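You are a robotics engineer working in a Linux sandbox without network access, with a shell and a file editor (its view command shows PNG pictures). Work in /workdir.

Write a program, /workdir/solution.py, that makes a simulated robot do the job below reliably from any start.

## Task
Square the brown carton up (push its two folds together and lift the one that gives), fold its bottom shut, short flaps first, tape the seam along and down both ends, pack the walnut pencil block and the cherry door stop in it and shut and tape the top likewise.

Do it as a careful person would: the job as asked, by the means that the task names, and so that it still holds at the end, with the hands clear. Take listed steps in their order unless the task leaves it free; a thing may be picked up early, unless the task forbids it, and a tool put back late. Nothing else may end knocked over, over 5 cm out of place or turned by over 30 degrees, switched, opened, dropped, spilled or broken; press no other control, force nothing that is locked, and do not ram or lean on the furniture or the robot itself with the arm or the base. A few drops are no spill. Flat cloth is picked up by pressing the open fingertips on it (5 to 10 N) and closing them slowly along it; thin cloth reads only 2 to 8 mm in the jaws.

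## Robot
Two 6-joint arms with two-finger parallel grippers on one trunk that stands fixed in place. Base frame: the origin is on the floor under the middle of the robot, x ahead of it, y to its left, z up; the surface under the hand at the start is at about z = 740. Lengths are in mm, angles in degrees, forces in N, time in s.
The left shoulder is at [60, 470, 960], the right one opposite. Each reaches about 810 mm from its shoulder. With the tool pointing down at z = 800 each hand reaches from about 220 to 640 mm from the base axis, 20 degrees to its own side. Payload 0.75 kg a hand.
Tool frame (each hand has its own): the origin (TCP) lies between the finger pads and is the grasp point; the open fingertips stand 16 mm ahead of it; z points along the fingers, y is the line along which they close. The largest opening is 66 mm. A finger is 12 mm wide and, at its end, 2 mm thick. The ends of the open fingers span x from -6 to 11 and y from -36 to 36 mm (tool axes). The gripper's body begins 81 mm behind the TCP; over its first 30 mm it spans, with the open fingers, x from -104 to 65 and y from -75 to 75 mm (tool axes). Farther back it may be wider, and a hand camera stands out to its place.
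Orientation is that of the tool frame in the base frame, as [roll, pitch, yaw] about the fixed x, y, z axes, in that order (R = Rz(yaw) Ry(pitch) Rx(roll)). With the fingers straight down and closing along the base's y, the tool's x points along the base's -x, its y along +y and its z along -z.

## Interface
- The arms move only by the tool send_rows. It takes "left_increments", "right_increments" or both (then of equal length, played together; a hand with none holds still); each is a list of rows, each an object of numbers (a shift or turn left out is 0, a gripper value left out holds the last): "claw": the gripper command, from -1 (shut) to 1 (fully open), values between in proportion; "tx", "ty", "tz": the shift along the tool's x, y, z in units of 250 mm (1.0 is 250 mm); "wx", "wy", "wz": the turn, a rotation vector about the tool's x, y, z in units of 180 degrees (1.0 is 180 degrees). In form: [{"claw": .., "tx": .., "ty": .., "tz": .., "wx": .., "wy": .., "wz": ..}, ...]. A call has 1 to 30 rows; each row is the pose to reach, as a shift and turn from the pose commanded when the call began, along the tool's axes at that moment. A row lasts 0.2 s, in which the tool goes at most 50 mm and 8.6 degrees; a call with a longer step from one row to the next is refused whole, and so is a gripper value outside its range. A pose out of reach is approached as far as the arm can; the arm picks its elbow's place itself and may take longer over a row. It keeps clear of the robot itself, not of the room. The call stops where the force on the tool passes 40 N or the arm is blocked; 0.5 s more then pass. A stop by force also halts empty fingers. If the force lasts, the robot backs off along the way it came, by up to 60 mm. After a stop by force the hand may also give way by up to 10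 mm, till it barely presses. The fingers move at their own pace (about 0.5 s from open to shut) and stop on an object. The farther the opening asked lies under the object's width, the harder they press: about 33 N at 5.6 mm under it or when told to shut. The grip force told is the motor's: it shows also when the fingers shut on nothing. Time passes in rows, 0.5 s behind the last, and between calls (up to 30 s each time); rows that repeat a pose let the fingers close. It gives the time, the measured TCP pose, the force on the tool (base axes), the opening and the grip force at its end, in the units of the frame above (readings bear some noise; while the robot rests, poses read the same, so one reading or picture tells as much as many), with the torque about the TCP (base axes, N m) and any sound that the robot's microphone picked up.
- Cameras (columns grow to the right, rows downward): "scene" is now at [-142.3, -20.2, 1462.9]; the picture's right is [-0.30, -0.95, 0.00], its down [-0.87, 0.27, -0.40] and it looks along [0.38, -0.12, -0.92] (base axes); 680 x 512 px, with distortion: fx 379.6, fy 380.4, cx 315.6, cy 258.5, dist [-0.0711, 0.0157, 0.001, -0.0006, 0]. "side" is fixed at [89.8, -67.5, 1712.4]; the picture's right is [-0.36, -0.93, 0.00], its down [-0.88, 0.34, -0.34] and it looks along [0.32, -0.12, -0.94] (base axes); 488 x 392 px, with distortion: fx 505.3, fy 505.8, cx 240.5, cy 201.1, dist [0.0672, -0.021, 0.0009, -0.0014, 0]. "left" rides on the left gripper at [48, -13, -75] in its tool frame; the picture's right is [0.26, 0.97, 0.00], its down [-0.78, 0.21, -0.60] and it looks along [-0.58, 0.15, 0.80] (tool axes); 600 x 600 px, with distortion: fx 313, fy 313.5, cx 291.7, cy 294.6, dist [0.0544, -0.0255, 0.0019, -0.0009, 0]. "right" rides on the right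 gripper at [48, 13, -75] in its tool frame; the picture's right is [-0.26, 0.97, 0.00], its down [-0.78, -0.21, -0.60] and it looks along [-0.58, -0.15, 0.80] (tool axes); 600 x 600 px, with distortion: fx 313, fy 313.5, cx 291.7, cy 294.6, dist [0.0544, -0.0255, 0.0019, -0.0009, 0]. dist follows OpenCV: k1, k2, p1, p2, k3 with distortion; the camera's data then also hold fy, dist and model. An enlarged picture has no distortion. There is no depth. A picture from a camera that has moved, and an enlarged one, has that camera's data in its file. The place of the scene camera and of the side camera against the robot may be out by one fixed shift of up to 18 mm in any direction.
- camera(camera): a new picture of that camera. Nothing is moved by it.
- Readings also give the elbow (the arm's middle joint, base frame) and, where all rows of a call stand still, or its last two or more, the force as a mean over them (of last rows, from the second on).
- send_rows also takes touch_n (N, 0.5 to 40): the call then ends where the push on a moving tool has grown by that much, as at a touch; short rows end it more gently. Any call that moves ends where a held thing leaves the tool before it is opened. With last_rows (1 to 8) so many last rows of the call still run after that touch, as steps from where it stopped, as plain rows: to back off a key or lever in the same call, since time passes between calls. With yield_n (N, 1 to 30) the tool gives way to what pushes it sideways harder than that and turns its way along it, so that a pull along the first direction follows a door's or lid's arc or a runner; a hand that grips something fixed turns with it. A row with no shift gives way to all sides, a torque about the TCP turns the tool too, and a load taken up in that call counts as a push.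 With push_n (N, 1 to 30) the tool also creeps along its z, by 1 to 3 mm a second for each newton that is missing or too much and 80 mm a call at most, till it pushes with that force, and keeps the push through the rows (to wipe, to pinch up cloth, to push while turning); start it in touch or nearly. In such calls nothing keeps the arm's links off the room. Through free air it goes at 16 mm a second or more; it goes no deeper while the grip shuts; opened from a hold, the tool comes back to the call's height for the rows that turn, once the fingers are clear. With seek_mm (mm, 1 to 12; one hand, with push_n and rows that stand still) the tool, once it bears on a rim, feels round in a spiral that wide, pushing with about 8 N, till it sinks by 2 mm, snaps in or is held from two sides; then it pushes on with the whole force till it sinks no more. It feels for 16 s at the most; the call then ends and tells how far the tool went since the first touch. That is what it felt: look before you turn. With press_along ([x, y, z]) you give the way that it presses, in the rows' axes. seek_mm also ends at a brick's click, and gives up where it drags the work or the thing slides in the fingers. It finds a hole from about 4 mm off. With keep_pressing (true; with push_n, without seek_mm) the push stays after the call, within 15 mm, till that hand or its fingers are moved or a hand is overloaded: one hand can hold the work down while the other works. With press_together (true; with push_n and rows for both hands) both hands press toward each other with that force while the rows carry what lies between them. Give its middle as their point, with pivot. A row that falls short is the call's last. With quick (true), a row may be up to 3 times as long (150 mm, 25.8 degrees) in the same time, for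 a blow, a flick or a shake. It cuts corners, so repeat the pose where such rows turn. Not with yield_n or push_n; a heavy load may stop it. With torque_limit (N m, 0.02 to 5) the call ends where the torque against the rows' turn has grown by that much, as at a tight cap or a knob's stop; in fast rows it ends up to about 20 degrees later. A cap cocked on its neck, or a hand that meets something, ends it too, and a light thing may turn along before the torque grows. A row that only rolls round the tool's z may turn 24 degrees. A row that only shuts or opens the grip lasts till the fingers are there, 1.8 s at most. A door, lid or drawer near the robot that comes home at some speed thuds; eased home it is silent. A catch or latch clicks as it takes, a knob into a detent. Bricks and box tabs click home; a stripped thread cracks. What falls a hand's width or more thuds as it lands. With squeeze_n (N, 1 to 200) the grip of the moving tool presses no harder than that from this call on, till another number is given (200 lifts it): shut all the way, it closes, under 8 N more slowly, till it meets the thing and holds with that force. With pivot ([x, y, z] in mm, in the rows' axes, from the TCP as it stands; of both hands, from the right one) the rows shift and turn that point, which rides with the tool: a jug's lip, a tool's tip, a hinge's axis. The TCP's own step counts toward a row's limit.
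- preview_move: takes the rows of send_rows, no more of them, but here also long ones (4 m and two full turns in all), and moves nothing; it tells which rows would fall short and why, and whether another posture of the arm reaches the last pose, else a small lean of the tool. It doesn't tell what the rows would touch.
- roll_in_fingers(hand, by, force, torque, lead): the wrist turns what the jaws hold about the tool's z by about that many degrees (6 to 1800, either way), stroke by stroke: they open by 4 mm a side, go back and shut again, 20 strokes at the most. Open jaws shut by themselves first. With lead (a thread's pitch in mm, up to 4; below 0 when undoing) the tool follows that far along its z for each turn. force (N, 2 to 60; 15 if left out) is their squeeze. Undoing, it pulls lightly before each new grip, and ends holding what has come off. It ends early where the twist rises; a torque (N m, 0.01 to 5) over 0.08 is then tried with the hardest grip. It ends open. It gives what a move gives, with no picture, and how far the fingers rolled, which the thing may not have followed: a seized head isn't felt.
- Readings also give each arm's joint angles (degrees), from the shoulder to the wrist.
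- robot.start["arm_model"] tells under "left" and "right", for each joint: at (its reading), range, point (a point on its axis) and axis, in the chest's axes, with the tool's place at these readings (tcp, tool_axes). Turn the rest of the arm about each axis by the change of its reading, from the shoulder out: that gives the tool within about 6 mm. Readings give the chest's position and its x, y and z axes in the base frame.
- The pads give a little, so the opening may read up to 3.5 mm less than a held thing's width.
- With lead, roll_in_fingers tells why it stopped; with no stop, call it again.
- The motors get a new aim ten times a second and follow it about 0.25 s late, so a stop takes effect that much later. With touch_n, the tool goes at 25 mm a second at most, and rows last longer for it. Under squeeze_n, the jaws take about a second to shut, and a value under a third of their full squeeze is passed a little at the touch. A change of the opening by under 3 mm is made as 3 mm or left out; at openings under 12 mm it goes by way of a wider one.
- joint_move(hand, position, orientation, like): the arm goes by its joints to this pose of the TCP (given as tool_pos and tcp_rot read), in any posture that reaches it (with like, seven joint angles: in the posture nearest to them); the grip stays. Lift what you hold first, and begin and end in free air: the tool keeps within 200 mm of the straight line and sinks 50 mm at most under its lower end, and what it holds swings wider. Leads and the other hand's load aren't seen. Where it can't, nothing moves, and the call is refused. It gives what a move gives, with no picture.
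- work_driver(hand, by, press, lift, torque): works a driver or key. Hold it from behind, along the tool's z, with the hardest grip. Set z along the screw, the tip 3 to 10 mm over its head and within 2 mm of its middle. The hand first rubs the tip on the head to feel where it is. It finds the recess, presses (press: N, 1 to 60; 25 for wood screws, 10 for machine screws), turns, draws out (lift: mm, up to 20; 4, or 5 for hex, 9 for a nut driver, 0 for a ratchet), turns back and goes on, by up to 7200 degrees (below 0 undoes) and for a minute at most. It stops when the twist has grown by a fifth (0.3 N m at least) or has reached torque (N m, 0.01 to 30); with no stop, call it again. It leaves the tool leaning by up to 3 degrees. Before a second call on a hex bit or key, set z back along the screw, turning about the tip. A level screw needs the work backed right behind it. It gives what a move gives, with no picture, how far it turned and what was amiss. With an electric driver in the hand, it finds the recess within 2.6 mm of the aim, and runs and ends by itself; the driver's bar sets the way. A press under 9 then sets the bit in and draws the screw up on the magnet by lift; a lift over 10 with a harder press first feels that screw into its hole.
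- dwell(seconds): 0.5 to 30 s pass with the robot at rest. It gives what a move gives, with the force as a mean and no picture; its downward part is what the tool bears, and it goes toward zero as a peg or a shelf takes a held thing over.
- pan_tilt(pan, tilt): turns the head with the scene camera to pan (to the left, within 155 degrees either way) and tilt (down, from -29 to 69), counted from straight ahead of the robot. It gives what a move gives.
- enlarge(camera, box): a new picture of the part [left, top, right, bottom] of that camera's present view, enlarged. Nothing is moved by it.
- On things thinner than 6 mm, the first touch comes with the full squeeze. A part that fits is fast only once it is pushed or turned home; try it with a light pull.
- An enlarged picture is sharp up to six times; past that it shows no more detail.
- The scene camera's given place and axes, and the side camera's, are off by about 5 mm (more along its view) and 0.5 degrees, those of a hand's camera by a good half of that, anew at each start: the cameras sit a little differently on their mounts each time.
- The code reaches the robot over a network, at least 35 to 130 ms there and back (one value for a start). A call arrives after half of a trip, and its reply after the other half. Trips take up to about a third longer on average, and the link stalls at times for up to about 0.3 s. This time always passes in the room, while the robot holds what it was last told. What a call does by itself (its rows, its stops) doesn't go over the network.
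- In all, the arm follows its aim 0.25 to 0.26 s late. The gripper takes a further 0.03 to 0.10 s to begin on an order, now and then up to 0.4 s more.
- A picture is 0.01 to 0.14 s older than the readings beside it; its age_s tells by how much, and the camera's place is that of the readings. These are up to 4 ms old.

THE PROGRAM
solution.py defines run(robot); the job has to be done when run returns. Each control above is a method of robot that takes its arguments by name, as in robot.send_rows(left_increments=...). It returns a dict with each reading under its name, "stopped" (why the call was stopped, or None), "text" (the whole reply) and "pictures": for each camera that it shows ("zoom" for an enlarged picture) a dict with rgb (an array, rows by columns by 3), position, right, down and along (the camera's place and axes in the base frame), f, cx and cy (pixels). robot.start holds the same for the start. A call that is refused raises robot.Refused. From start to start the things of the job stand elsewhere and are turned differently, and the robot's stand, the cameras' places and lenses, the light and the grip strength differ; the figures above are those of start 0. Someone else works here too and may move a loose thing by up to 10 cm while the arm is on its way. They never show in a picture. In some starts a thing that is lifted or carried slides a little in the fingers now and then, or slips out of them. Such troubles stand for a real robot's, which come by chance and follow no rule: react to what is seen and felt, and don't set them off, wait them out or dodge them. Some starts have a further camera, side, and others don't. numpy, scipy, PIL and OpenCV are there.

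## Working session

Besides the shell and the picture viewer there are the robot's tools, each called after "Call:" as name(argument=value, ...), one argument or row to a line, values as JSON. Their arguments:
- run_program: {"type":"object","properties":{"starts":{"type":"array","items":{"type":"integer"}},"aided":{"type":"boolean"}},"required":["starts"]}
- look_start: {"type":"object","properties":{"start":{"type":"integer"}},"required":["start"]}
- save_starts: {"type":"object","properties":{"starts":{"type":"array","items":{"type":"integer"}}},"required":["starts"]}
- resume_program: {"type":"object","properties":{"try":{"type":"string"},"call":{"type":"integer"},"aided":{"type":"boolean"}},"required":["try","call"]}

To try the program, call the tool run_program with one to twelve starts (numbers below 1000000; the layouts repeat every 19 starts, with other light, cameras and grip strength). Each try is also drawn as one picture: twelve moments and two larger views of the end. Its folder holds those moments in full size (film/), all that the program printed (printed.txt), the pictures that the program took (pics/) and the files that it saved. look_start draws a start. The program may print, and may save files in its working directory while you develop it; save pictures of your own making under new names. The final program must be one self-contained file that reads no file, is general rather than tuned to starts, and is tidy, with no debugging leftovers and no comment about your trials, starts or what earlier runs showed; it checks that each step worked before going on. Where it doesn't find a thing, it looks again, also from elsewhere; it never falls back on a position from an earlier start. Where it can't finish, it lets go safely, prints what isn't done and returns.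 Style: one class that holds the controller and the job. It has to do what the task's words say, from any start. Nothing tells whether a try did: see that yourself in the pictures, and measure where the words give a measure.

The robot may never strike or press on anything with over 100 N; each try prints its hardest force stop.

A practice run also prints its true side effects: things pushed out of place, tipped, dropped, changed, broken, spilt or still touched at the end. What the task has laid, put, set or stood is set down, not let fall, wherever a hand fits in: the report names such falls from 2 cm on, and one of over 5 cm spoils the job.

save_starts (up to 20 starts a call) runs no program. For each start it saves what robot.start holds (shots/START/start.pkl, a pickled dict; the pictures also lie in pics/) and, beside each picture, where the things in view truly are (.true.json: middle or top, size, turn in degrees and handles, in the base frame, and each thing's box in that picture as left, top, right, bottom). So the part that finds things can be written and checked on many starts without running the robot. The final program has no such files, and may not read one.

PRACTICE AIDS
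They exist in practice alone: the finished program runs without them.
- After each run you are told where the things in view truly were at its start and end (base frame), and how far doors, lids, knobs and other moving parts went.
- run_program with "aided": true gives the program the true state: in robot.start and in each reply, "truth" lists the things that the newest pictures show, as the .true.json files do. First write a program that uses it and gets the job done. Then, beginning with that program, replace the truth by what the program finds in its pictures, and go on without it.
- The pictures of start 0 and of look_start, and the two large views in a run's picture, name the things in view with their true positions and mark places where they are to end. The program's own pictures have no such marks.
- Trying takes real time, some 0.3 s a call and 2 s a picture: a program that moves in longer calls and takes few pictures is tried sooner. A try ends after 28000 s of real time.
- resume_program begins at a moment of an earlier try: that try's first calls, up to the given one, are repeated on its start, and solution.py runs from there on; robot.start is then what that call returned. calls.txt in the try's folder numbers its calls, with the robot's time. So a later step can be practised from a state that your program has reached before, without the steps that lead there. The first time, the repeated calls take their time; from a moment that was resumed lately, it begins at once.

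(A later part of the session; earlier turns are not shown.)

```bash
cd /workdir; ls; ls dev src; wc -l src/*; cat dev/lg.sh; cat dev/clean.sh; ls -d */118_* 2>/dev/null
```

```text
dev
pics
runs
shots
solution.py
src
start0
dev:
a1.py
a2.py
a3.py
a4.py
a5.py
a6.py
a7.py
b.sh
b1.py
b2.py
b3.py
b4.py
b5.py
b6.py
b7.py
c1.py
c2.py
clean.sh
core.py
dr.py
dry.py
ds.py
dv.py
e1.py
e10.py
e11.py
e12.py
e13.py
e14.py
e15.py
e16.py
e17.py
e18.py
e19.py
e2.py
e20.py
e21.py
e22.py
e23.py
e24.py
e25.py
e26.py
e27.py
e28.py
e29.py
e3.py
e30.py
e31.py
e32.py
e33.py
e34.py
e35.py
e36.py
e37.py
e38.py
e39.py
e4.py
e40.py
e41.py
e42.py
e43.py
e5.py
e6.py
e7.py
e8.py
e9.py
edge.pkl
ex1.py
f1.py
f2.py
fitk.py
g1.py
g2.py
gl.sh
gt.py
h1.py
h2.py
h3.py
it.py
lay.pkl
lay.py
lg.sh
m.sh
mk.sh
mont.py
nt.py
pt.py
r1.py
r2.py
r3.py
rect.py
st.py
t1.py
te.py
toolview.py
vis.py
vt.py
x1.py

src:
p1.py
p2.py
p3.py
p4.py
p5.py
p6.py
p7.py
p9.py
   221 src/p1.py
   385 src/p2.py
   335 src/p3.py
   184 src/p4.py
   376 src/p5.py
   412 src/p6.py
   173 src/p7.py
    68 src/p9.py
  2154 total
#!/bin/bash
# lg.sh RUN from to : compact log between call numbers
python3 - "$@" <<'P'
import sys,re
r,a,b=sys.argv[1],int(sys.argv[2]),int(sys.argv[3]); n=0
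for l in open('/workdir/runs/%s/printed.txt'%r):
    if l.startswith('....'): break
    m=re.match(r'\s*(?:!! |STOP )?(\d+) ',l) or re.search(r'call (\d+)',l)
    if m: n=int(m[1])
    if a<=n<=b and l.strip(): print(re.sub(r' +',' ',l.rstrip()).replace('see carton','C').replace('bends ','').replace(' at ',' ')[:170])
P
#!/bin/bash
cd /workdir; cat src/p[1-9].py > solution.py
printf '\n\ndef run(robot):\n    CartonPacker(robot).run()\n' >> solution.py
python3 -c "import ast;ast.parse(open('/workdir/solution.py').read())"
runs/118_start182
runs/118_start183
runs/118_start184
runs/118_start185
runs/118_start186
runs/118_start187
runs/118_start188
runs/118_start189
runs/118_start190
runs/118_start191
runs/118_start192
runs/118_start193
```

```bash
cd /workdir; cat src/p6.py
```

```text
    # ------------------------------------------------------------ shutting the flaps

    def flaps(self):
        """Look at the upper flaps. Those that tape holds are shut; its edges would pass for theirs."""
        flaps = mouth(self.things['carton'])
        laid = {side: self.taped[flap['index']] for side, flap in flaps.items() if flap['index'] in self.taped}
        if not any(laid.values()) and not any(self.seam_holds(side, 40) for side in laid):
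            return mouth(self.find('carton', folds=2., flaps=10.))
        self.expect({flap['index']: 90 for flap in flaps.values()})
        return mouth(self.find('carton', folds=2., flaps=0.))

    def pinch_short_flap(self, flap, stages):
        """Pinch a short flap from above. Gives the hand's poses for stages, each the flap's angle, how far the hand
        is drawn back along it, and a shift of the carton."""
        ahead = unit(np.cross(flap['out'], UP)) * np.sign(flap['out'][1])

        def at(lean, angle, back=0., shift=0.):
            point, edgeward, _ = on_flap(flap, angle, 42 + back, -CARD / 2)
            return tip_at(point + 18 * ahead + shift, frame(sin(lean) * ahead - cos(lean) * edgeward, -ahead))

        stages = [(flap['angle'], 52), (flap['angle'],)] + stages
        way = self.choose('right', ([at(lean, *stage) for stage in stages] for lean in (10, 15, 20, 25, 5)), ('carton',), 50)
        if not way:
            raise RuntimeError('a short flap is out of reach')
        self.travel('right', way[0], 50)
        self.still_there('carton')
        self.move(12, right=way[1])
        self.grasp('right', .8, 8)
        return way[2:]

    def draw_carton(self, shift):
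        """Slide the open carton over the table by its right flap."""
        flap = self.flaps()['right']
        way = self.pinch_short_flap(flap, [(flap['angle'], 0, shift), (flap['angle'], 56, shift)])
        self.move(6, right=way[0])
        self.things['carton'] = dict(self.things['carton'], pose=shifted(self.things['carton']['pose'], shift))
        self.grip(right=36.)
        self.move(15, right=way[1])
        self.park()
        self.find('carton', shift=12., turn=6.)

    def crease_short_flaps(self):
        """Pinch each short flap and bend it in; pushing on upright ones would fold the whole carton flat."""
        for side in ('left', 'right'):
            flap = self.flaps()[side]
            if flap['angle'] > 12:
                continue
            way = self.pinch_short_flap(flap, [(angle,) for angle in np.linspace(flap['angle'], 52, 7)[1:]] + [(26,), (26, 56)])
            self.move(8, {'right': -3 * UP}, right=way[:-2])
            self.call('dwell', seconds=1.5)
            self.move(10, {'right': 0 * UP}, right=way[-2])
            self.grip(right=36.)
            self.expect({flap['index']: 23})
            self.move(15, right=way[-1])

    def fold_short_flaps(self):
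        """Push both short flaps in at once, and hold them so far down that they stay level."""
        for attempt in range(5):
            flaps = self.flaps()
            start = min(flaps[hand]['angle'] for hand in HANDS)
            if start > 85 - 2 * attempt:
                return

            def at(hand, angle, off=0.):
                point, _, normal = on_flap(flaps[hand], angle, np.interp(angle, (30, 60, 110), (58, 48, 36)), off)
                return touching(point, normal, pointing(heading(-flaps[hand]['out']), np.interp(angle, (100, 135), (42, 57))))

            for hand in HANDS:
                self.travel(hand, at(hand, start, 22), 20)
            self.still_there('carton', flaps=10.)
            for angles in np.split(np.linspace(start, 134, 15), 3):
                self.move(8, {hand: -6 * on_flap(flaps[hand], angles[-1], 0)[2] for hand in HANDS},
                          **{hand: [at(hand, angle) for angle in angles] for hand in HANDS})
            self.call('dwell', seconds=4)
            self.expect({flaps[hand]['index']: 88 for hand in HANDS})
            self.relax(**{hand: [at(hand, 110), at(hand, 85), at(hand, 60), at(hand, 20, 45)] for hand in HANDS})
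        raise RuntimeError('the short flaps spring open')

    @staticmethod
    def pinching(flap, end, angle, back=0.):
        """The pose in which a hand pinches a long flap from its own end. Unlike a push, a pinch doesn't shove the light carton."""
        point, edgeward, _ = on_flap(flap, angle, 44, -CARD / 2)
        lean = 28 if end[1] > 0 else 20
        axes = frame(-cos(lean) * end - sin(lean) * edgeward, -np.sign(end[1]) * edgeward)
        return tip_at(point + 72 * end - back * axes[:, 2], axes)

    def fold_near_flap(self):
        """With the right hand on the short flaps, the left folds the near long flap over them."""
        flaps = self.flaps()
        if flaps['near']['angle'] > 30:
            return
        at = functools.partial(self.pinching, flaps['near'], flaps['left']['out'])
        hold = tip_at((flaps['left']['hinge'] + flaps['right']['hinge']) / 2 + 25 * flaps['far']['out'], frame(-UP, flaps['near']['out']))
        self.travel('right', shifted(hold, 60 * UP), FULL_OPENING)
        self.travel('left', at(flaps['near']['angle'], 70), 46)
        self.still_there('carton', flaps=10.)
        self.move(8, {'right': -4 * UP}, right=shifted(hold, -5 * UP))
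        self.move(12, left=at(flaps['near']['angle']))
        self.grasp('left', .8, 8)
        self.move(8, left=[at(angle) for angle in np.linspace(flaps['near']['angle'], 76, 7)[1:]])
        self.relax(20, right=shifted(hold, 110 * UP + 8 * flaps['far']['out']))
        self.move(8, left=at(64))
        self.expect({flaps['near']['index']: 60, flaps['left']['index']: 88, flaps['right']['index']: 88})

    def fold_far_flap(self):
        flaps = self.flaps()
        if flaps['far']['angle'] > 30:
            return
        at = functools.partial(self.pinching, flaps['far'], flaps['right']['out'])
        self.travel('right', at(flaps['far']['angle'], 70), 46)
        self.move(12, right=at(flaps['far']['angle']))
        self.grasp('right', .8, 8)
        self.move(8, right=[at(angle) for angle in np.linspace(flaps['far']['angle'], 72, 7)[1:]])
        self.call('dwell', seconds=2)
        self.release_flap('right', 'far')

    def release_flap(self, hand, side):
        """Let a pinched long flap come back to where it rests, and only then let go; else it drags on a finger."""
        flaps = mouth(self.things['carton'])
        at = functools.partial(self.pinching, flaps[side], flaps[hand]['out'])
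        self.move(8, **{hand: [at(58), at(44)]})
        self.grip(**{hand: 30.})
        self.expect({flaps[side]['index']: 38})
        self.move(15, **{hand: at(44, 75)})

    def shut_long_flaps(self):
        """Press the far flap down with the right hand, and let the left take over both."""
        flaps = self.flaps()
        far, left = flaps['far'], flaps['left']['out']
        if min(far['angle'], flaps['near']['angle']) < 25:
            raise RuntimeError('the long flaps spring open')
        if far['angle'] < 72:
            def at(angle, axes, off=0.):
                point, _, normal = on_flap(far, angle, np.interp(angle, (45, 90), (60, 48)), off)
                return touching(point - 15 * left, normal, axes)

            way = self.choose('right', ([at(far['angle'], axes, 20)] + [at(angle, axes) for angle in np.linspace(far['angle'], 90, 5)]
                                        for bearing in (110, 90, 70) for dip in (55, 65) for axes in [pointing(bearing, dip)]), ('carton',), 0)
            if not way:
                raise RuntimeError('the far flap is out of reach')
            self.travel('right', way[0], 0)
            self.move(7, {'right': -8 * UP}, right=way[1:])
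            self.press(right=-12 * UP)
            self.expect({far['index']: 90})
        if not self.opening['left'] and self.width('left') > .8:
            self.release_flap('left', 'near')
        self.hold_shut()
        if self.push['right'].any():
            self.relax(right=shifted(self.aim('right'), 60 * UP - 30 * left))

    def hold_shut(self):
        """Press the left hand's open fingertips on both long flaps, near the carton's left end."""
        flaps = self.flaps()
        near, left = flaps['near'], flaps['left']['out']
        axes = pointing(heading(-left), 35)

        def at(angle, off=0.):
            point = on_flap(near, angle, np.interp(angle, (30, 90), (58, 42.5)), off)[0]
            return tip_at(point + 82 * left, axes, 11, -34)

        start = min(near['angle'] - 8 * (near['angle'] < 72), flaps['far']['angle'], 88)
        self.travel('left', shifted(at(start, 14), 14 * UP), FULL_OPENING)
        self.move(7, {'left': -5 * UP}, left=[at(angle) for angle in np.linspace(start, 90, 5)])
        self.press(left=-20 * UP)
        self.expect({flap['index']: 90 for flap in flaps.values()})

    # ------------------------------------------------------------ taping

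    def see_gun(self, *cameras):
        """Note how the gun sits in the fingers; it may have swung about the line along which they close."""
        gun, tool, tried = self.things['tape gun'], self.pose('right'), []
        views = [self.view(camera, gun) for camera in cameras]
        for swing in np.r_[0, np.arange(0, 181, 12) - self.gun_pivot()]:
            guess = dict(gun, pose=compose(tool, swung(self.held['right'][1], PADS, swing * LEFT)))
            spread = pivoting(tool[1] * [4., 1.5, 4.], tool[1] * [2., 5., 2.], guess['pose'][0] - tool[0])
            tried.append((*self.fitted(views, guess, spread), swing))
        gun, match, _ = max(tried, key=lambda found: found[1] - abs(found[2]) / 700)
        if match < LEAST_MATCH['tape gun'] / 2:
            raise RuntimeError('the tape gun is not to be seen in the hand')
        self.things['tape gun'], self.held['right'] = gun, ('tape gun', compose(invert(tool), gun['pose']))

    def pick(self, hand, name, way, opening, least, most, centre=np.zeros(3)):
        """Come along a way to a thing, and take hold of it. The jaws turn it square, with the given centre between them."""
        self.travel(hand, way[0], opening)
        self.still_there(name, 7., ('scene', hand))
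        self.move(10, **{hand: way[1]})
        self.settle(hand)
        self.grasp(hand, least, most)
        pose = compose(invert(self.pose(hand)), self.things[name]['pose'])
        across = pose[1][:, np.abs(pose[1][1]).argmax()]
        pose = swung(pose, PADS, np.degrees(np.cross(across * np.sign(across[1]), LEFT)))
        self.held[hand], self.taken_at[hand] = (name, shifted(pose, -LEFT * (pose[0] + pose[1] @ centre))), way[1]

    def gun_pivot(self):
        """How far the gun has swung in the fingers: 0 across them as it lay, 90 in line with them."""
        nose = self.held['right'][1][1][:, 0]
        return heading((-nose[0], nose[2]))

    @staticmethod
    def rearing(pose, turn=0., shift=np.zeros(3), until=62):
        """The gun's poses while it rears up on its nose, till it hangs free. Until a tilt, it also turns and shifts by so much."""
        nose, across = (pose[0] + pose[1] @ NOSE) * LEVEL + TABLE * UP, np.cross(UP, pose[1][:, 0])
        return [shifted(swung(swung(pose, nose, tilt * across), nose, turn * share ** 2 * UP), share * shift + lift * UP)
                for tilt, lift in ((0, 0), (12, 0), (24, 0), (36, 0), (48, 0), (62, 0), (76, 8), (80, 40))
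                for share in [min(1, tilt / until)]]

    @staticmethod
    def leading(poses, grip, swing):
        """The hand's poses for those of the rearing gun, which swings so far in the fingers while its weight turns it."""
        return [compose(pose, invert(swung(grip, PADS, swing * min(1, k / 4) * LEFT))) for k, pose in enumerate(poses)]

    def gun_ways(self, gun):
        """The ways in which the right hand might take the lying gun, the plainest first."""
        (position, R), others = gun['pose'], self.thing_boxes('tape gun') + [BASE_PLATE]
        bearing, handle = heading(R[:, 0]), (position + R @ HANDLE) * LEVEL + (TABLE + 18) * UP
        inward, turns = ((600, -560, 0) - position - R @ NOSE) * LEVEL, sorted({0, np.clip(bearing, -20, 20) - bearing}, key=abs)
        for roll, drawn, turn in itertools.product((0, 180) if R[2, 2] > 0 else (180, 0), (0, .3, .6, 1), turns):
            poses = self.rearing(gun['pose'], turn, drawn * inward)
            room = distance([skin(boxes_of(dict(gun, pose=pose))) for pose in poses], others)
            for dip in (90, 75, 60, 105) if room.min() > min(room[0], 18) - 6 and room[-1] > 15 else ():
                hold = tip_at(handle, pointing(bearing, dip, roll))
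                yield [shifted(hold, 65 * UP)] + self.leading(poses, compose(invert(hold), gun['pose']), dip * cos(roll))

    def gun_way(self, gun):
        return self.choose('right', self.gun_ways(gun), ('tape gun', 'table'), 56) if lies_flat(gun) else None

    def dragging_routes(self, gun):
        """The poses by which the gun, however it rests, might slide to where it can be taken, and tip till it falls flat."""
        (position, R), others = gun['pose'], self.thing_boxes('tape gun')
        for normal in [normal for normal in (R[:, 2], -R[:, 2]) if normal[2] > -.4]:
            tip = np.cross(normal, UP) * heading((normal[2], norm(normal * LEVEL))) / max(.01, norm(normal * LEVEL))
            stages = [gun] + [lowered(gun, share * tip * (1 - 35 / max(35, norm(tip)))) for share in (.35, .7, 1)] + [lowered(gun, tip)]
            turns = sorted((wrap(bearing - heading(stages[-1]['pose'][1][:, 0])) for bearing in (0, 40, -40)), key=abs)
            for turn, spot in itertools.product(turns, ((450, -500, 0), self.gun_home[0], (400, -560, 0))):
                ends = [dict(gun, pose=shifted(swung(stage['pose'], position, turn * UP), (spot - position) * LEVEL)) for stage in stages]
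                if distance([skin(boxes_of(end)) for end in ends], others).min() > 15 and self.gun_way(ends[-1]):
                    yield self.sliding_route(gun, ends[0]['pose']) + [end['pose'] for end in ends[1:-1]]

    def dragging_ways(self, gun):
        """The ways in which the right hand might take the gun by its handle and lead it along such a route."""
        (position, R), bearing = gun['pose'], heading(gun['pose'][1][:, 0])
        holds = [tip_at(np.maximum(position + R @ (along, HANDLE[1], 0) - deep * UP, (0, -np.inf, TABLE + 3)),
                        spin(lean * toward(bearing)) @ pointing(bearing, dip, roll))
                 for deep in (20, 10) for lean in (0, 20, -20, 35, -35) for along in (-70, -110, -45)
                 for dip in (90, 70, 110, 50) for roll in (0, 180)]
        holds = (hold for hold in holds if self.ease('right', [shifted(hold, -65 * hold[1][:, 2]), hold], ('tape gun', 'table'), 60) > .2)
        for hold, route in itertools.product(itertools.islice(holds, 12), self.dragging_routes(gun)):
            way = [shifted(compose(pose, compose(invert(gun['pose']), hold)), min(k, 4) * UP) for k, pose in enumerate(route)]
            yield [shifted(hold, -65 * hold[1][:, 2])] + way + [shifted(way[-1], 15 * UP - 75 * way[-1][1][:, 2])]

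    def drag_gun(self, gun):
        way = self.choose('right', self.dragging_ways(gun), ('tape gun', 'table'), 50)
        if not way:
            return self.slide_out(gun, np.array([450., -520., 0.]))
        self.pick('right', 'tape gun', way, 60, 14, 42, HANDLE)
        self.move(10, right=way[2:-1])
        self.held['right'] = None
        self.grip(right=56.)
        self.move(10, right=way[-1])
        position, R = self.things['tape gun']['pose']
        self.things['tape gun'] = ways_to_lie('tape gun', *position[:2], heading(R[:, 0]))[int(R[2, 2] < 0)]
        self.park('right')

    def take_gun(self):
        """Take the tape gun by its handle, and let it swing into line with the fingers."""
        for _ in range(6):
            if self.holds('right'):
                self.put_gun_back()
            gun = self.find('tape gun')
            if not self.gun_home or not self.gun_out and self.steps(self.gun_home, gun['pose'], 35, 26) > 1:
                self.gun_home = gun['pose']  # if someone has moved it, that is its place now
            self.gun_out, way = True, self.gun_way(gun)
            if not way:
                self.drag_gun(gun)
                continue
            self.pick('right', 'tape gun', way, 56, 14, 30, HANDLE)
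            self.held['right'] = 'tape gun', swung(self.held['right'][1], PADS, wrap(90 - self.gun_pivot()) * LEFT)
            self.move(8, right=way[2:])
            self.see_gun('right')
            if abs(self.gun_pivot() - 90) < 12 and self.held['right'][1][1][1, 1] > 0:
                return
        raise RuntimeError('the tape gun does not come into line with the fingers')

    def put_gun_back(self):
        """Set the gun's nose on the table, and lower its handle while it swings back in the fingers."""
        with contextlib.suppress(RuntimeError):
            self.see_gun('right', 'scene')
        swing = wrap(self.gun_pivot() - 180 * (self.held['right'][1][1][1, 1] < 0))
        grip = swung(self.held['right'][1], PADS, -swing * LEFT)
        homes = [swung(self.gun_home, self.gun_home[0], turn * UP) for turn in (0, 11, -11, 21, -21)]
        way = self.choose('right', (self.leading(self.rearing(home, 0, ahead * home[1][:, 0], 36), grip, swing)[::-1]
                                    for aheads in ((0, 40, -40), (-70, -100, -130)) for home in homes for ahead in aheads), ('table',))
        if not way:
            raise RuntimeError("the tape gun's place is out of reach")
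        self.travel('right', way[0])
        self.move(8, right=way[1:4])
        self.held['right'] = None
        self.things['tape gun'] = dict(self.things['tape gun'], pose=compose(way[-1], grip))
        self.move(8, right=way[4:])
        self.grip(right=56.)
        self.nudge(20, right=90 * UP)

    def return_gun(self):
        """Lay the gun back in its place, from the hand or from wherever it has fallen."""
        if not self.gun_out:
            return
        for _ in range(3):
            self.put_away()
            if self.steps(self.find('tape gun', shift=12., turn=6.)['pose'], self.gun_home, 35, 26) == 1:
                self.gun_out = False
                return
            self.take_gun()
        raise RuntimeError('the tape gun is not in its place')

    def shows_tape(self, view, line, across):
        """Whether the tape, yellower than the card, lies along a line of points and not beside it."""
        points = line + np.outer((-9, 9, -50, 50), across)[:, None]
        yellow = sample(view['log'], project(view['lens'], self.camera_pose(view), points))[..., 2]
        yellow = yellow > np.median(yellow[2:]) + .07
        return yellow[:2].mean() > .85 and yellow[2:].mean() < .2

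    def seam_holds(self, end, far):
        """Whether the tape lies flat on both long flaps, from the middle so far toward an end."""
        flaps = mouth(self.find('carton', flaps=0.))
        line = (flaps['near']['hinge'] + flaps['far']['hinge']) / 2 + np.outer(np.linspace(0, far, 20), flaps[end]['out'])
        return self.shows_tape(self.view('scene', self.things['carton']), line, flaps['far']['out'])

    def check_seam(self, *ends):
        if not all(self.seam_holds(end, 95) for end in ends):
            raise RuntimeError('the tape does not hold the seam')

    def tail_holds(self):
        """Look with the right hand's camera whether the tape goes down the right end wall."""
        flaps = mouth(self.find('carton', flaps=0.))
        edge, out = flaps['right']['hinge'], flaps['right']['out']
        for dip, far in ((55, 40), (62, 75)):
            self.travel('right', tip_at(edge + far * out + 50 * UP, pointing(heading(-out), dip)), FULL_OPENING, False)
            if self.shows_tape(self.view('right'), edge - np.outer(np.arange(4, 37, 4), UP), flaps['far']['out']):
                return True
        return False

    def mend_tail(self):
        """Tape the right half again, more firmly, if the tape doesn't go down the wall."""
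        if not self.tail_holds():
            self.shut_long_flaps()
            self.take_gun()
            self.tape_half(13.)
            self.return_gun()
            if not self.tail_holds():
                raise RuntimeError('the tape does not go down the end')
        self.park()

    def tear_off(self, out):
        """Draw the level gun away from the wall till the tape parts, and let it hang again."""
        self.sounds, start = '', self.aim('right')

        def at(far, rise):
            return shifted(swung(start, self.tip('right', start), rise * np.cross(out, UP)), far * out)

        rise = next((rise for rise in (0, 15, 30) if leeway(self.joints_for('right', at(160, rise))) > 0), 45)
        for far in (125, 160, 195):
            self.relax(8, right=at(far, rise))
            if 'snap' in self.sounds:
                break
        self.move(14, right=shifted(at(far, 60), 30 * UP))

    def tape_half(self, push=9.):
        """Tape the seam from its middle to the right end and, with such a push, down that wall; tear the tape off."""
        flaps = self.flaps()
        if min(flaps[side]['angle'] for side in ('near', 'far')) < 82:
            raise RuntimeError('the long flaps are not shut')
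        out = flaps['right']['out']
        edge = (flaps['near']['hinge'] + flaps['far']['hinge']) / 2 + (LONG + CARD) * out + CARD / 2 * UP

        def at(point, tilt):
            axes = spin(tilt * np.cross(UP, out)) @ np.column_stack([-UP, -out, np.cross(UP, out)])
            return compose((point - axes @ ROLLER, axes), invert(self.held['right'][1]))

        start = edge - (LONG + CARD + 9) * out + ROLLER_RADIUS * UP
        tilt = next((tilt for tilt in (20, 24, 28) if leeway(self.joints_for('right', at(start + 40 * UP, tilt))) > 10), 34)
        self.travel('right', at(start + 35 * UP, tilt))
        self.see_gun('right', 'scene')
        self.move(8, right=at(start + 16 * UP, tilt))
        self.settle('right')
        self.move(5, right=at(start, tilt))
        self.taped[flaps['right']['index']] = False
        longer = self.press(right=-8 * UP)['right'] @ self.aim('right')[1]
        self.held['right'] = 'tape gun', shifted(self.held['right'][1], -longer)
        self.move(6, {'right': -9 * UP}, right=at(edge + ROLLER_RADIUS * UP - 22 * out, 20))
        lead = np.clip(-out @ self.overshoot('right'), -10, 15) * out  # the tape holds the soft arm back
        for angle, force in ((0, 9), (20, 8), (45, 5), (70, 2), (90, 0)):
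            normal = cos(angle) * UP + sin(angle) * out
            self.move(7, {'right': -force * normal}, right=at(edge + lead + (ROLLER_RADIUS + angle / 20) * normal, 20 + .72 * angle))
        self.see_gun('right', 'scene')  # held level, it sags in the fingers
        roller = self.tip('right', self.pose('right')) - edge
        gap, down, aim = roller @ out - ROLLER_RADIUS, min(0, -14 - roller[2]) * UP, self.aim('right')
        self.move(5, right=[shifted(aim, max(0, -gap) * out + share * down) for share in (0, 1)])
        self.move(4, {'right': -push * out}, right=[shifted(aim, down - (gap + extra) * out) for extra in (0, 1)])
        self.nudge(5, right=((edge - self.tip('right', self.aim('right')))[2] - TAIL) * UP)
        self.tear_off(out)
        self.relax(left=shifted(self.aim('left'), 70 * UP))
        self.park('left')
        self.expect({flap['index']: 90 for flap in flaps.values()})
        self.check_seam('right')
        self.taped[flaps['right']['index']] = True

    def face_untaped_end(self):
        """Turn the carton so that an end that still needs tape is on the right."""
        carton = self.find('carton', shift=12., turn=8.)
        end = next(flap for flap in map(mouth(carton).get, ('right', 'left')) if not self.taped.get(flap['index']))
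        self.swivel(heading(carton['pose'][1][:, 0]) - 90 - heading(end['out']), self.standing_place())
```

```bash
cd /workdir; dev/lg.sh 118_start188 985 1095; ls runs/118_start188 | head -80
```

```text
 986 held 0.65 [371,-401,903] yaw 85 err [-5,3,1] 0 tilt 88/88 in tool [1,14,100] [2,-91,-1] pivot 88 across 0 dip 7 roller [382,-268,836]
 987 tape_half:30 R[383,-269,831] o[6,0,-1] F[-1,1,-2] w21.8
 988 heard: rip
 988 tape_half:31 R[382,-260,834] o[4,4,2] F[2,-8,-5] w22.5
 989 heard: rip, snap, rip
 989 tape_half:32 R[382,-259,788] o[4,5,1] F[-2,-3,-2] w22.5
 991 heard: snap
!! 994 16_4 TEST DROP 1.08 tape_half:1902 tear_off:1867 move:2251 [89,90,90,90,90,90,90,90,90]
== 16_0 return_gun call 999 t 2318 cpu 232
 1000 see tape gun 0.06 FAIL [369,-399,768] yaw -2 err [-25,-81,-47] -79 tilt 0/90
 1001 search tape gun 0.73 [390,-315,814] yaw -102 err [-4,3,-1] 0 tilt 90/90
 1002 see tape gun 0.65 [390,-316,812] yaw -103 err [-4,2,-3] 0 tilt 88/90
 1003 see tape gun 0.65 [389,-316,813] yaw -103 err [-5,2,-2] 0 tilt 88/90
 1008 see tape gun 0.66 [389,-316,813] yaw -103 err [-5,2,-2] 0 tilt 88/90
STOP 1010 stopped in row 1 (right hand): the force on the tool passed its limit 44 N (the readings are from after the stop); the commanded pose is now the measured one
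!! 1011 16_0 a move was stopped: stopped in row 1 (right hand): the force on the tool passed its limit return_gun:1814 take_gun:1776 drag_gun:1757 [89,90,90,90,90,90,90,9
== 16_0 return_gun call 1016 t 2374 cpu 259
 1017 see tape gun 0.66 [389,-316,813] yaw -103 err [-5,1,-2] 0 tilt 88/90
 1018 see tape gun 0.65 [389,-315,813] yaw -103 err [-5,2,-2] 0 tilt 88/90
 1022 see tape gun 0.66 [389,-315,813] yaw -103 err [-5,2,-2] 0 tilt 88/90
STOP 1024 stopped in row 1 (right hand): the force on the tool passed its limit 47 N (the readings are from after the stop); the commanded pose is now the measured one
!! 1025 16_0 a move was stopped: stopped in row 1 (right hand): the force on the tool passed its limit return_gun:1814 take_gun:1776 drag_gun:1757 [89,90,90,90,90,90,90,9
== 16_0 return_gun call 1030 t 2411 cpu 268
 1031 see tape gun 0.66 [389,-315,813] yaw -103 err [-5,2,-2] 0 tilt 88/90
 1032 see tape gun 0.65 [389,-315,813] yaw -103 err [-5,2,-2] 0 tilt 88/90
 1035 see tape gun 0.66 [389,-315,813] yaw -103 err [-5,2,-2] 0 tilt 88/90
STOP 1037 stopped in row 1 (right hand): the force on the tool passed its limit 47 N (the readings are from after the stop); the commanded pose is now the measured one
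!! 1038 16_0 a move was stopped: stopped in row 1 (right hand): the force on the tool passed its limit return_gun:1814 take_gun:1776 drag_gun:1757 [89,90,90,90,90,90,90,9
== 16_0 return_gun call 1043 t 2446 cpu 277
 1044 see tape gun 0.65 [389,-315,813] yaw -103 err [-5,1,-2] 0 tilt 88/90
 1045 see tape gun 0.65 [389,-315,813] yaw -103 err [-5,1,-2] 0 tilt 88/90
 1048 see tape gun 0.65 [389,-315,813] yaw -103 err [-5,1,-2] 0 tilt 88/90
STOP 1050 stopped in row 1 (right hand): the force on the tool passed its limit 46 N (the readings are from after the stop); the commanded pose is now the measured one
!! 1051 16_0 a move was stopped: stopped in row 1 (right hand): the force on the tool passed its limit return_gun:1814 take_gun:1776 drag_gun:1757 [89,90,90,90,90,90,90,9
== 16_0 return_gun call 1056 t 2483 cpu 287
 1057 see tape gun 0.66 [389,-315,813] yaw -103 err [-5,1,-2] 0 tilt 88/90
 1058 see tape gun 0.66 [389,-314,813] yaw -103 err [-5,2,-2] 0 tilt 88/90
 1061 see tape gun 0.67 [389,-314,813] yaw -103 err [-5,2,-2] 0 tilt 88/90
STOP 1063 stopped in row 1 (right hand): the force on the tool passed its limit 49 N (the readings are from after the stop); the commanded pose is now the measured one
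!! 1064 16_0 a move was stopped: stopped in row 1 (right hand): the force on the tool passed its limit return_gun:1814 take_gun:1776 drag_gun:1757 [89,90,90,90,90,90,90,9
== 16_0 return_gun call 1069 t 2519 cpu 296
 1070 see tape gun 0.65 [389,-314,813] yaw -103 err [-5,2,-2] 0 tilt 88/90
 1071 see tape gun 0.65 [389,-314,813] yaw -103 err [-5,2,-2] 0 tilt 88/90
 1075 see tape gun 0.65 [389,-314,813] yaw -103 err [-5,2,-2] 0 tilt 88/90
STOP 1077 stopped in row 1 (right hand): the force on the tool passed its limit 46 N (the readings are from after the stop); the commanded pose is now the measured one
!! 1078 16_0 a move was stopped: stopped in row 1 (right hand): the force on the tool passed its limit return_gun:1814 take_gun:1776 drag_gun:1757 [89,90,90,90,90,90,90,9
== 16_0 return_gun call 1083 t 2553 cpu 303
 1084 see tape gun 0.65 [389,-313,813] yaw -103 err [-5,2,-2] 0 tilt 88/90
 1085 see tape gun 0.65 [389,-313,813] yaw -103 err [-5,2,-2] 0 tilt 88/90
 1088 see tape gun 0.66 [389,-313,813] yaw -103 err [-5,2,-2] 0 tilt 88/90
STOP 1090 stopped in row 1 (right hand): the force on the tool passed its limit 46 N (the readings are from after the stop); the commanded pose is now the measured one
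!! 1091 16_0 a move was stopped: stopped in row 1 (right hand): the force on the tool passed its limit return_gun:1814 take_gun:1776 drag_gun:1757 [89,90,90,90,90,90,90,9
!! 994 16_4 TEST DROP 1.08 tape_half:1902 tear_off:1867 move:2251 [89,90,90,90,90,90,90,90,90]
!! 1011 16_0 a move was stopped: stopped in row 1 (right hand): the force on the tool passed its limit return_gun:1814 take_gun:1776 drag_gun:1757 [89,90,90,90,90,90,90,9
!! 1025 16_0 a move was stopped: stopped in row 1 (right hand): the force on the tool passed its limit return_gun:1814 take_gun:1776 drag_gun:1757 [89,90,90,90,90,90,90,9
!! 1038 16_0 a move was stopped: stopped in row 1 (right hand): the force on the tool passed its limit return_gun:1814 take_gun:1776 drag_gun:1757 [89,90,90,90,90,90,90,9
!! 1051 16_0 a move was stopped: stopped in row 1 (right hand): the force on the tool passed its limit return_gun:1814 take_gun:1776 drag_gun:1757 [89,90,90,90,90,90,90,9
!! 1064 16_0 a move was stopped: stopped in row 1 (right hand): the force on the tool passed its limit return_gun:1814 take_gun:1776 drag_gun:1757 [89,90,90,90,90,90,90,9
!! 1078 16_0 a move was stopped: stopped in row 1 (right hand): the force on the tool passed its limit return_gun:1814 take_gun:1776 drag_gun:1757 [89,90,90,90,90,90,90,9
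!! 1091 16_0 a move was stopped: stopped in row 1 (right hand): the force on the tool passed its limit return_gun:1814 take_gun:1776 drag_gun:1757 [89,90,90,90,90,90,90,9
calls.txt
fail0170.jpg
fail0367.jpg
fail0994.jpg
fail1011.jpg
fail1025.jpg
fail1038.jpg
fail1051.jpg
fail1064.jpg
fail1078.jpg
fail1091.jpg
film
film.png
k0231.pkl
k0232.pkl
k0245.pkl
k0251.pkl
k0258.pkl
k0263.pkl
k0270.pkl
k0277.pkl
k0284.pkl
k0285.pkl
k0291.pkl
k0299.pkl
k0309.pkl
k0317.pkl
k0327.pkl
k0341.pkl
k0374.pkl
k0387.pkl
k0671.pkl
k0720.pkl
k0738.pkl
k0752.pkl
k0764.pkl
k0772.pkl
k0779.pkl
k0785.pkl
k0792.pkl
k0793.pkl
k0799.pkl
k0807.pkl
k0818.pkl
k0829.pkl
k0851.pkl
k1000.pkl
pics
printed.txt
q0686.pkl
q0734.pkl
s_0_0.pkl
s_10_0.pkl
s_10_1.pkl
s_11_0.pkl
s_11_1.pkl
s_12_0.pkl
s_13_0.pkl
s_13_1.pkl
s_14_0.pkl
s_14_1.pkl
s_14_2.pkl
s_14_3.pkl
s_14_4.pkl
s_14_5.pkl
s_15_0.pkl
s_15_1.pkl
s_16_0.pkl
s_16_0b.pkl
s_16_0c.pkl
s_16_0d.pkl
s_16_0e.pkl
s_16_0f.pkl
s_16_0g.pkl
s_16_0h.pkl
s_16_1.pkl
s_16_2.pkl
s_16_3.pkl
s_16_4.pkl
s_1_0.pkl
```

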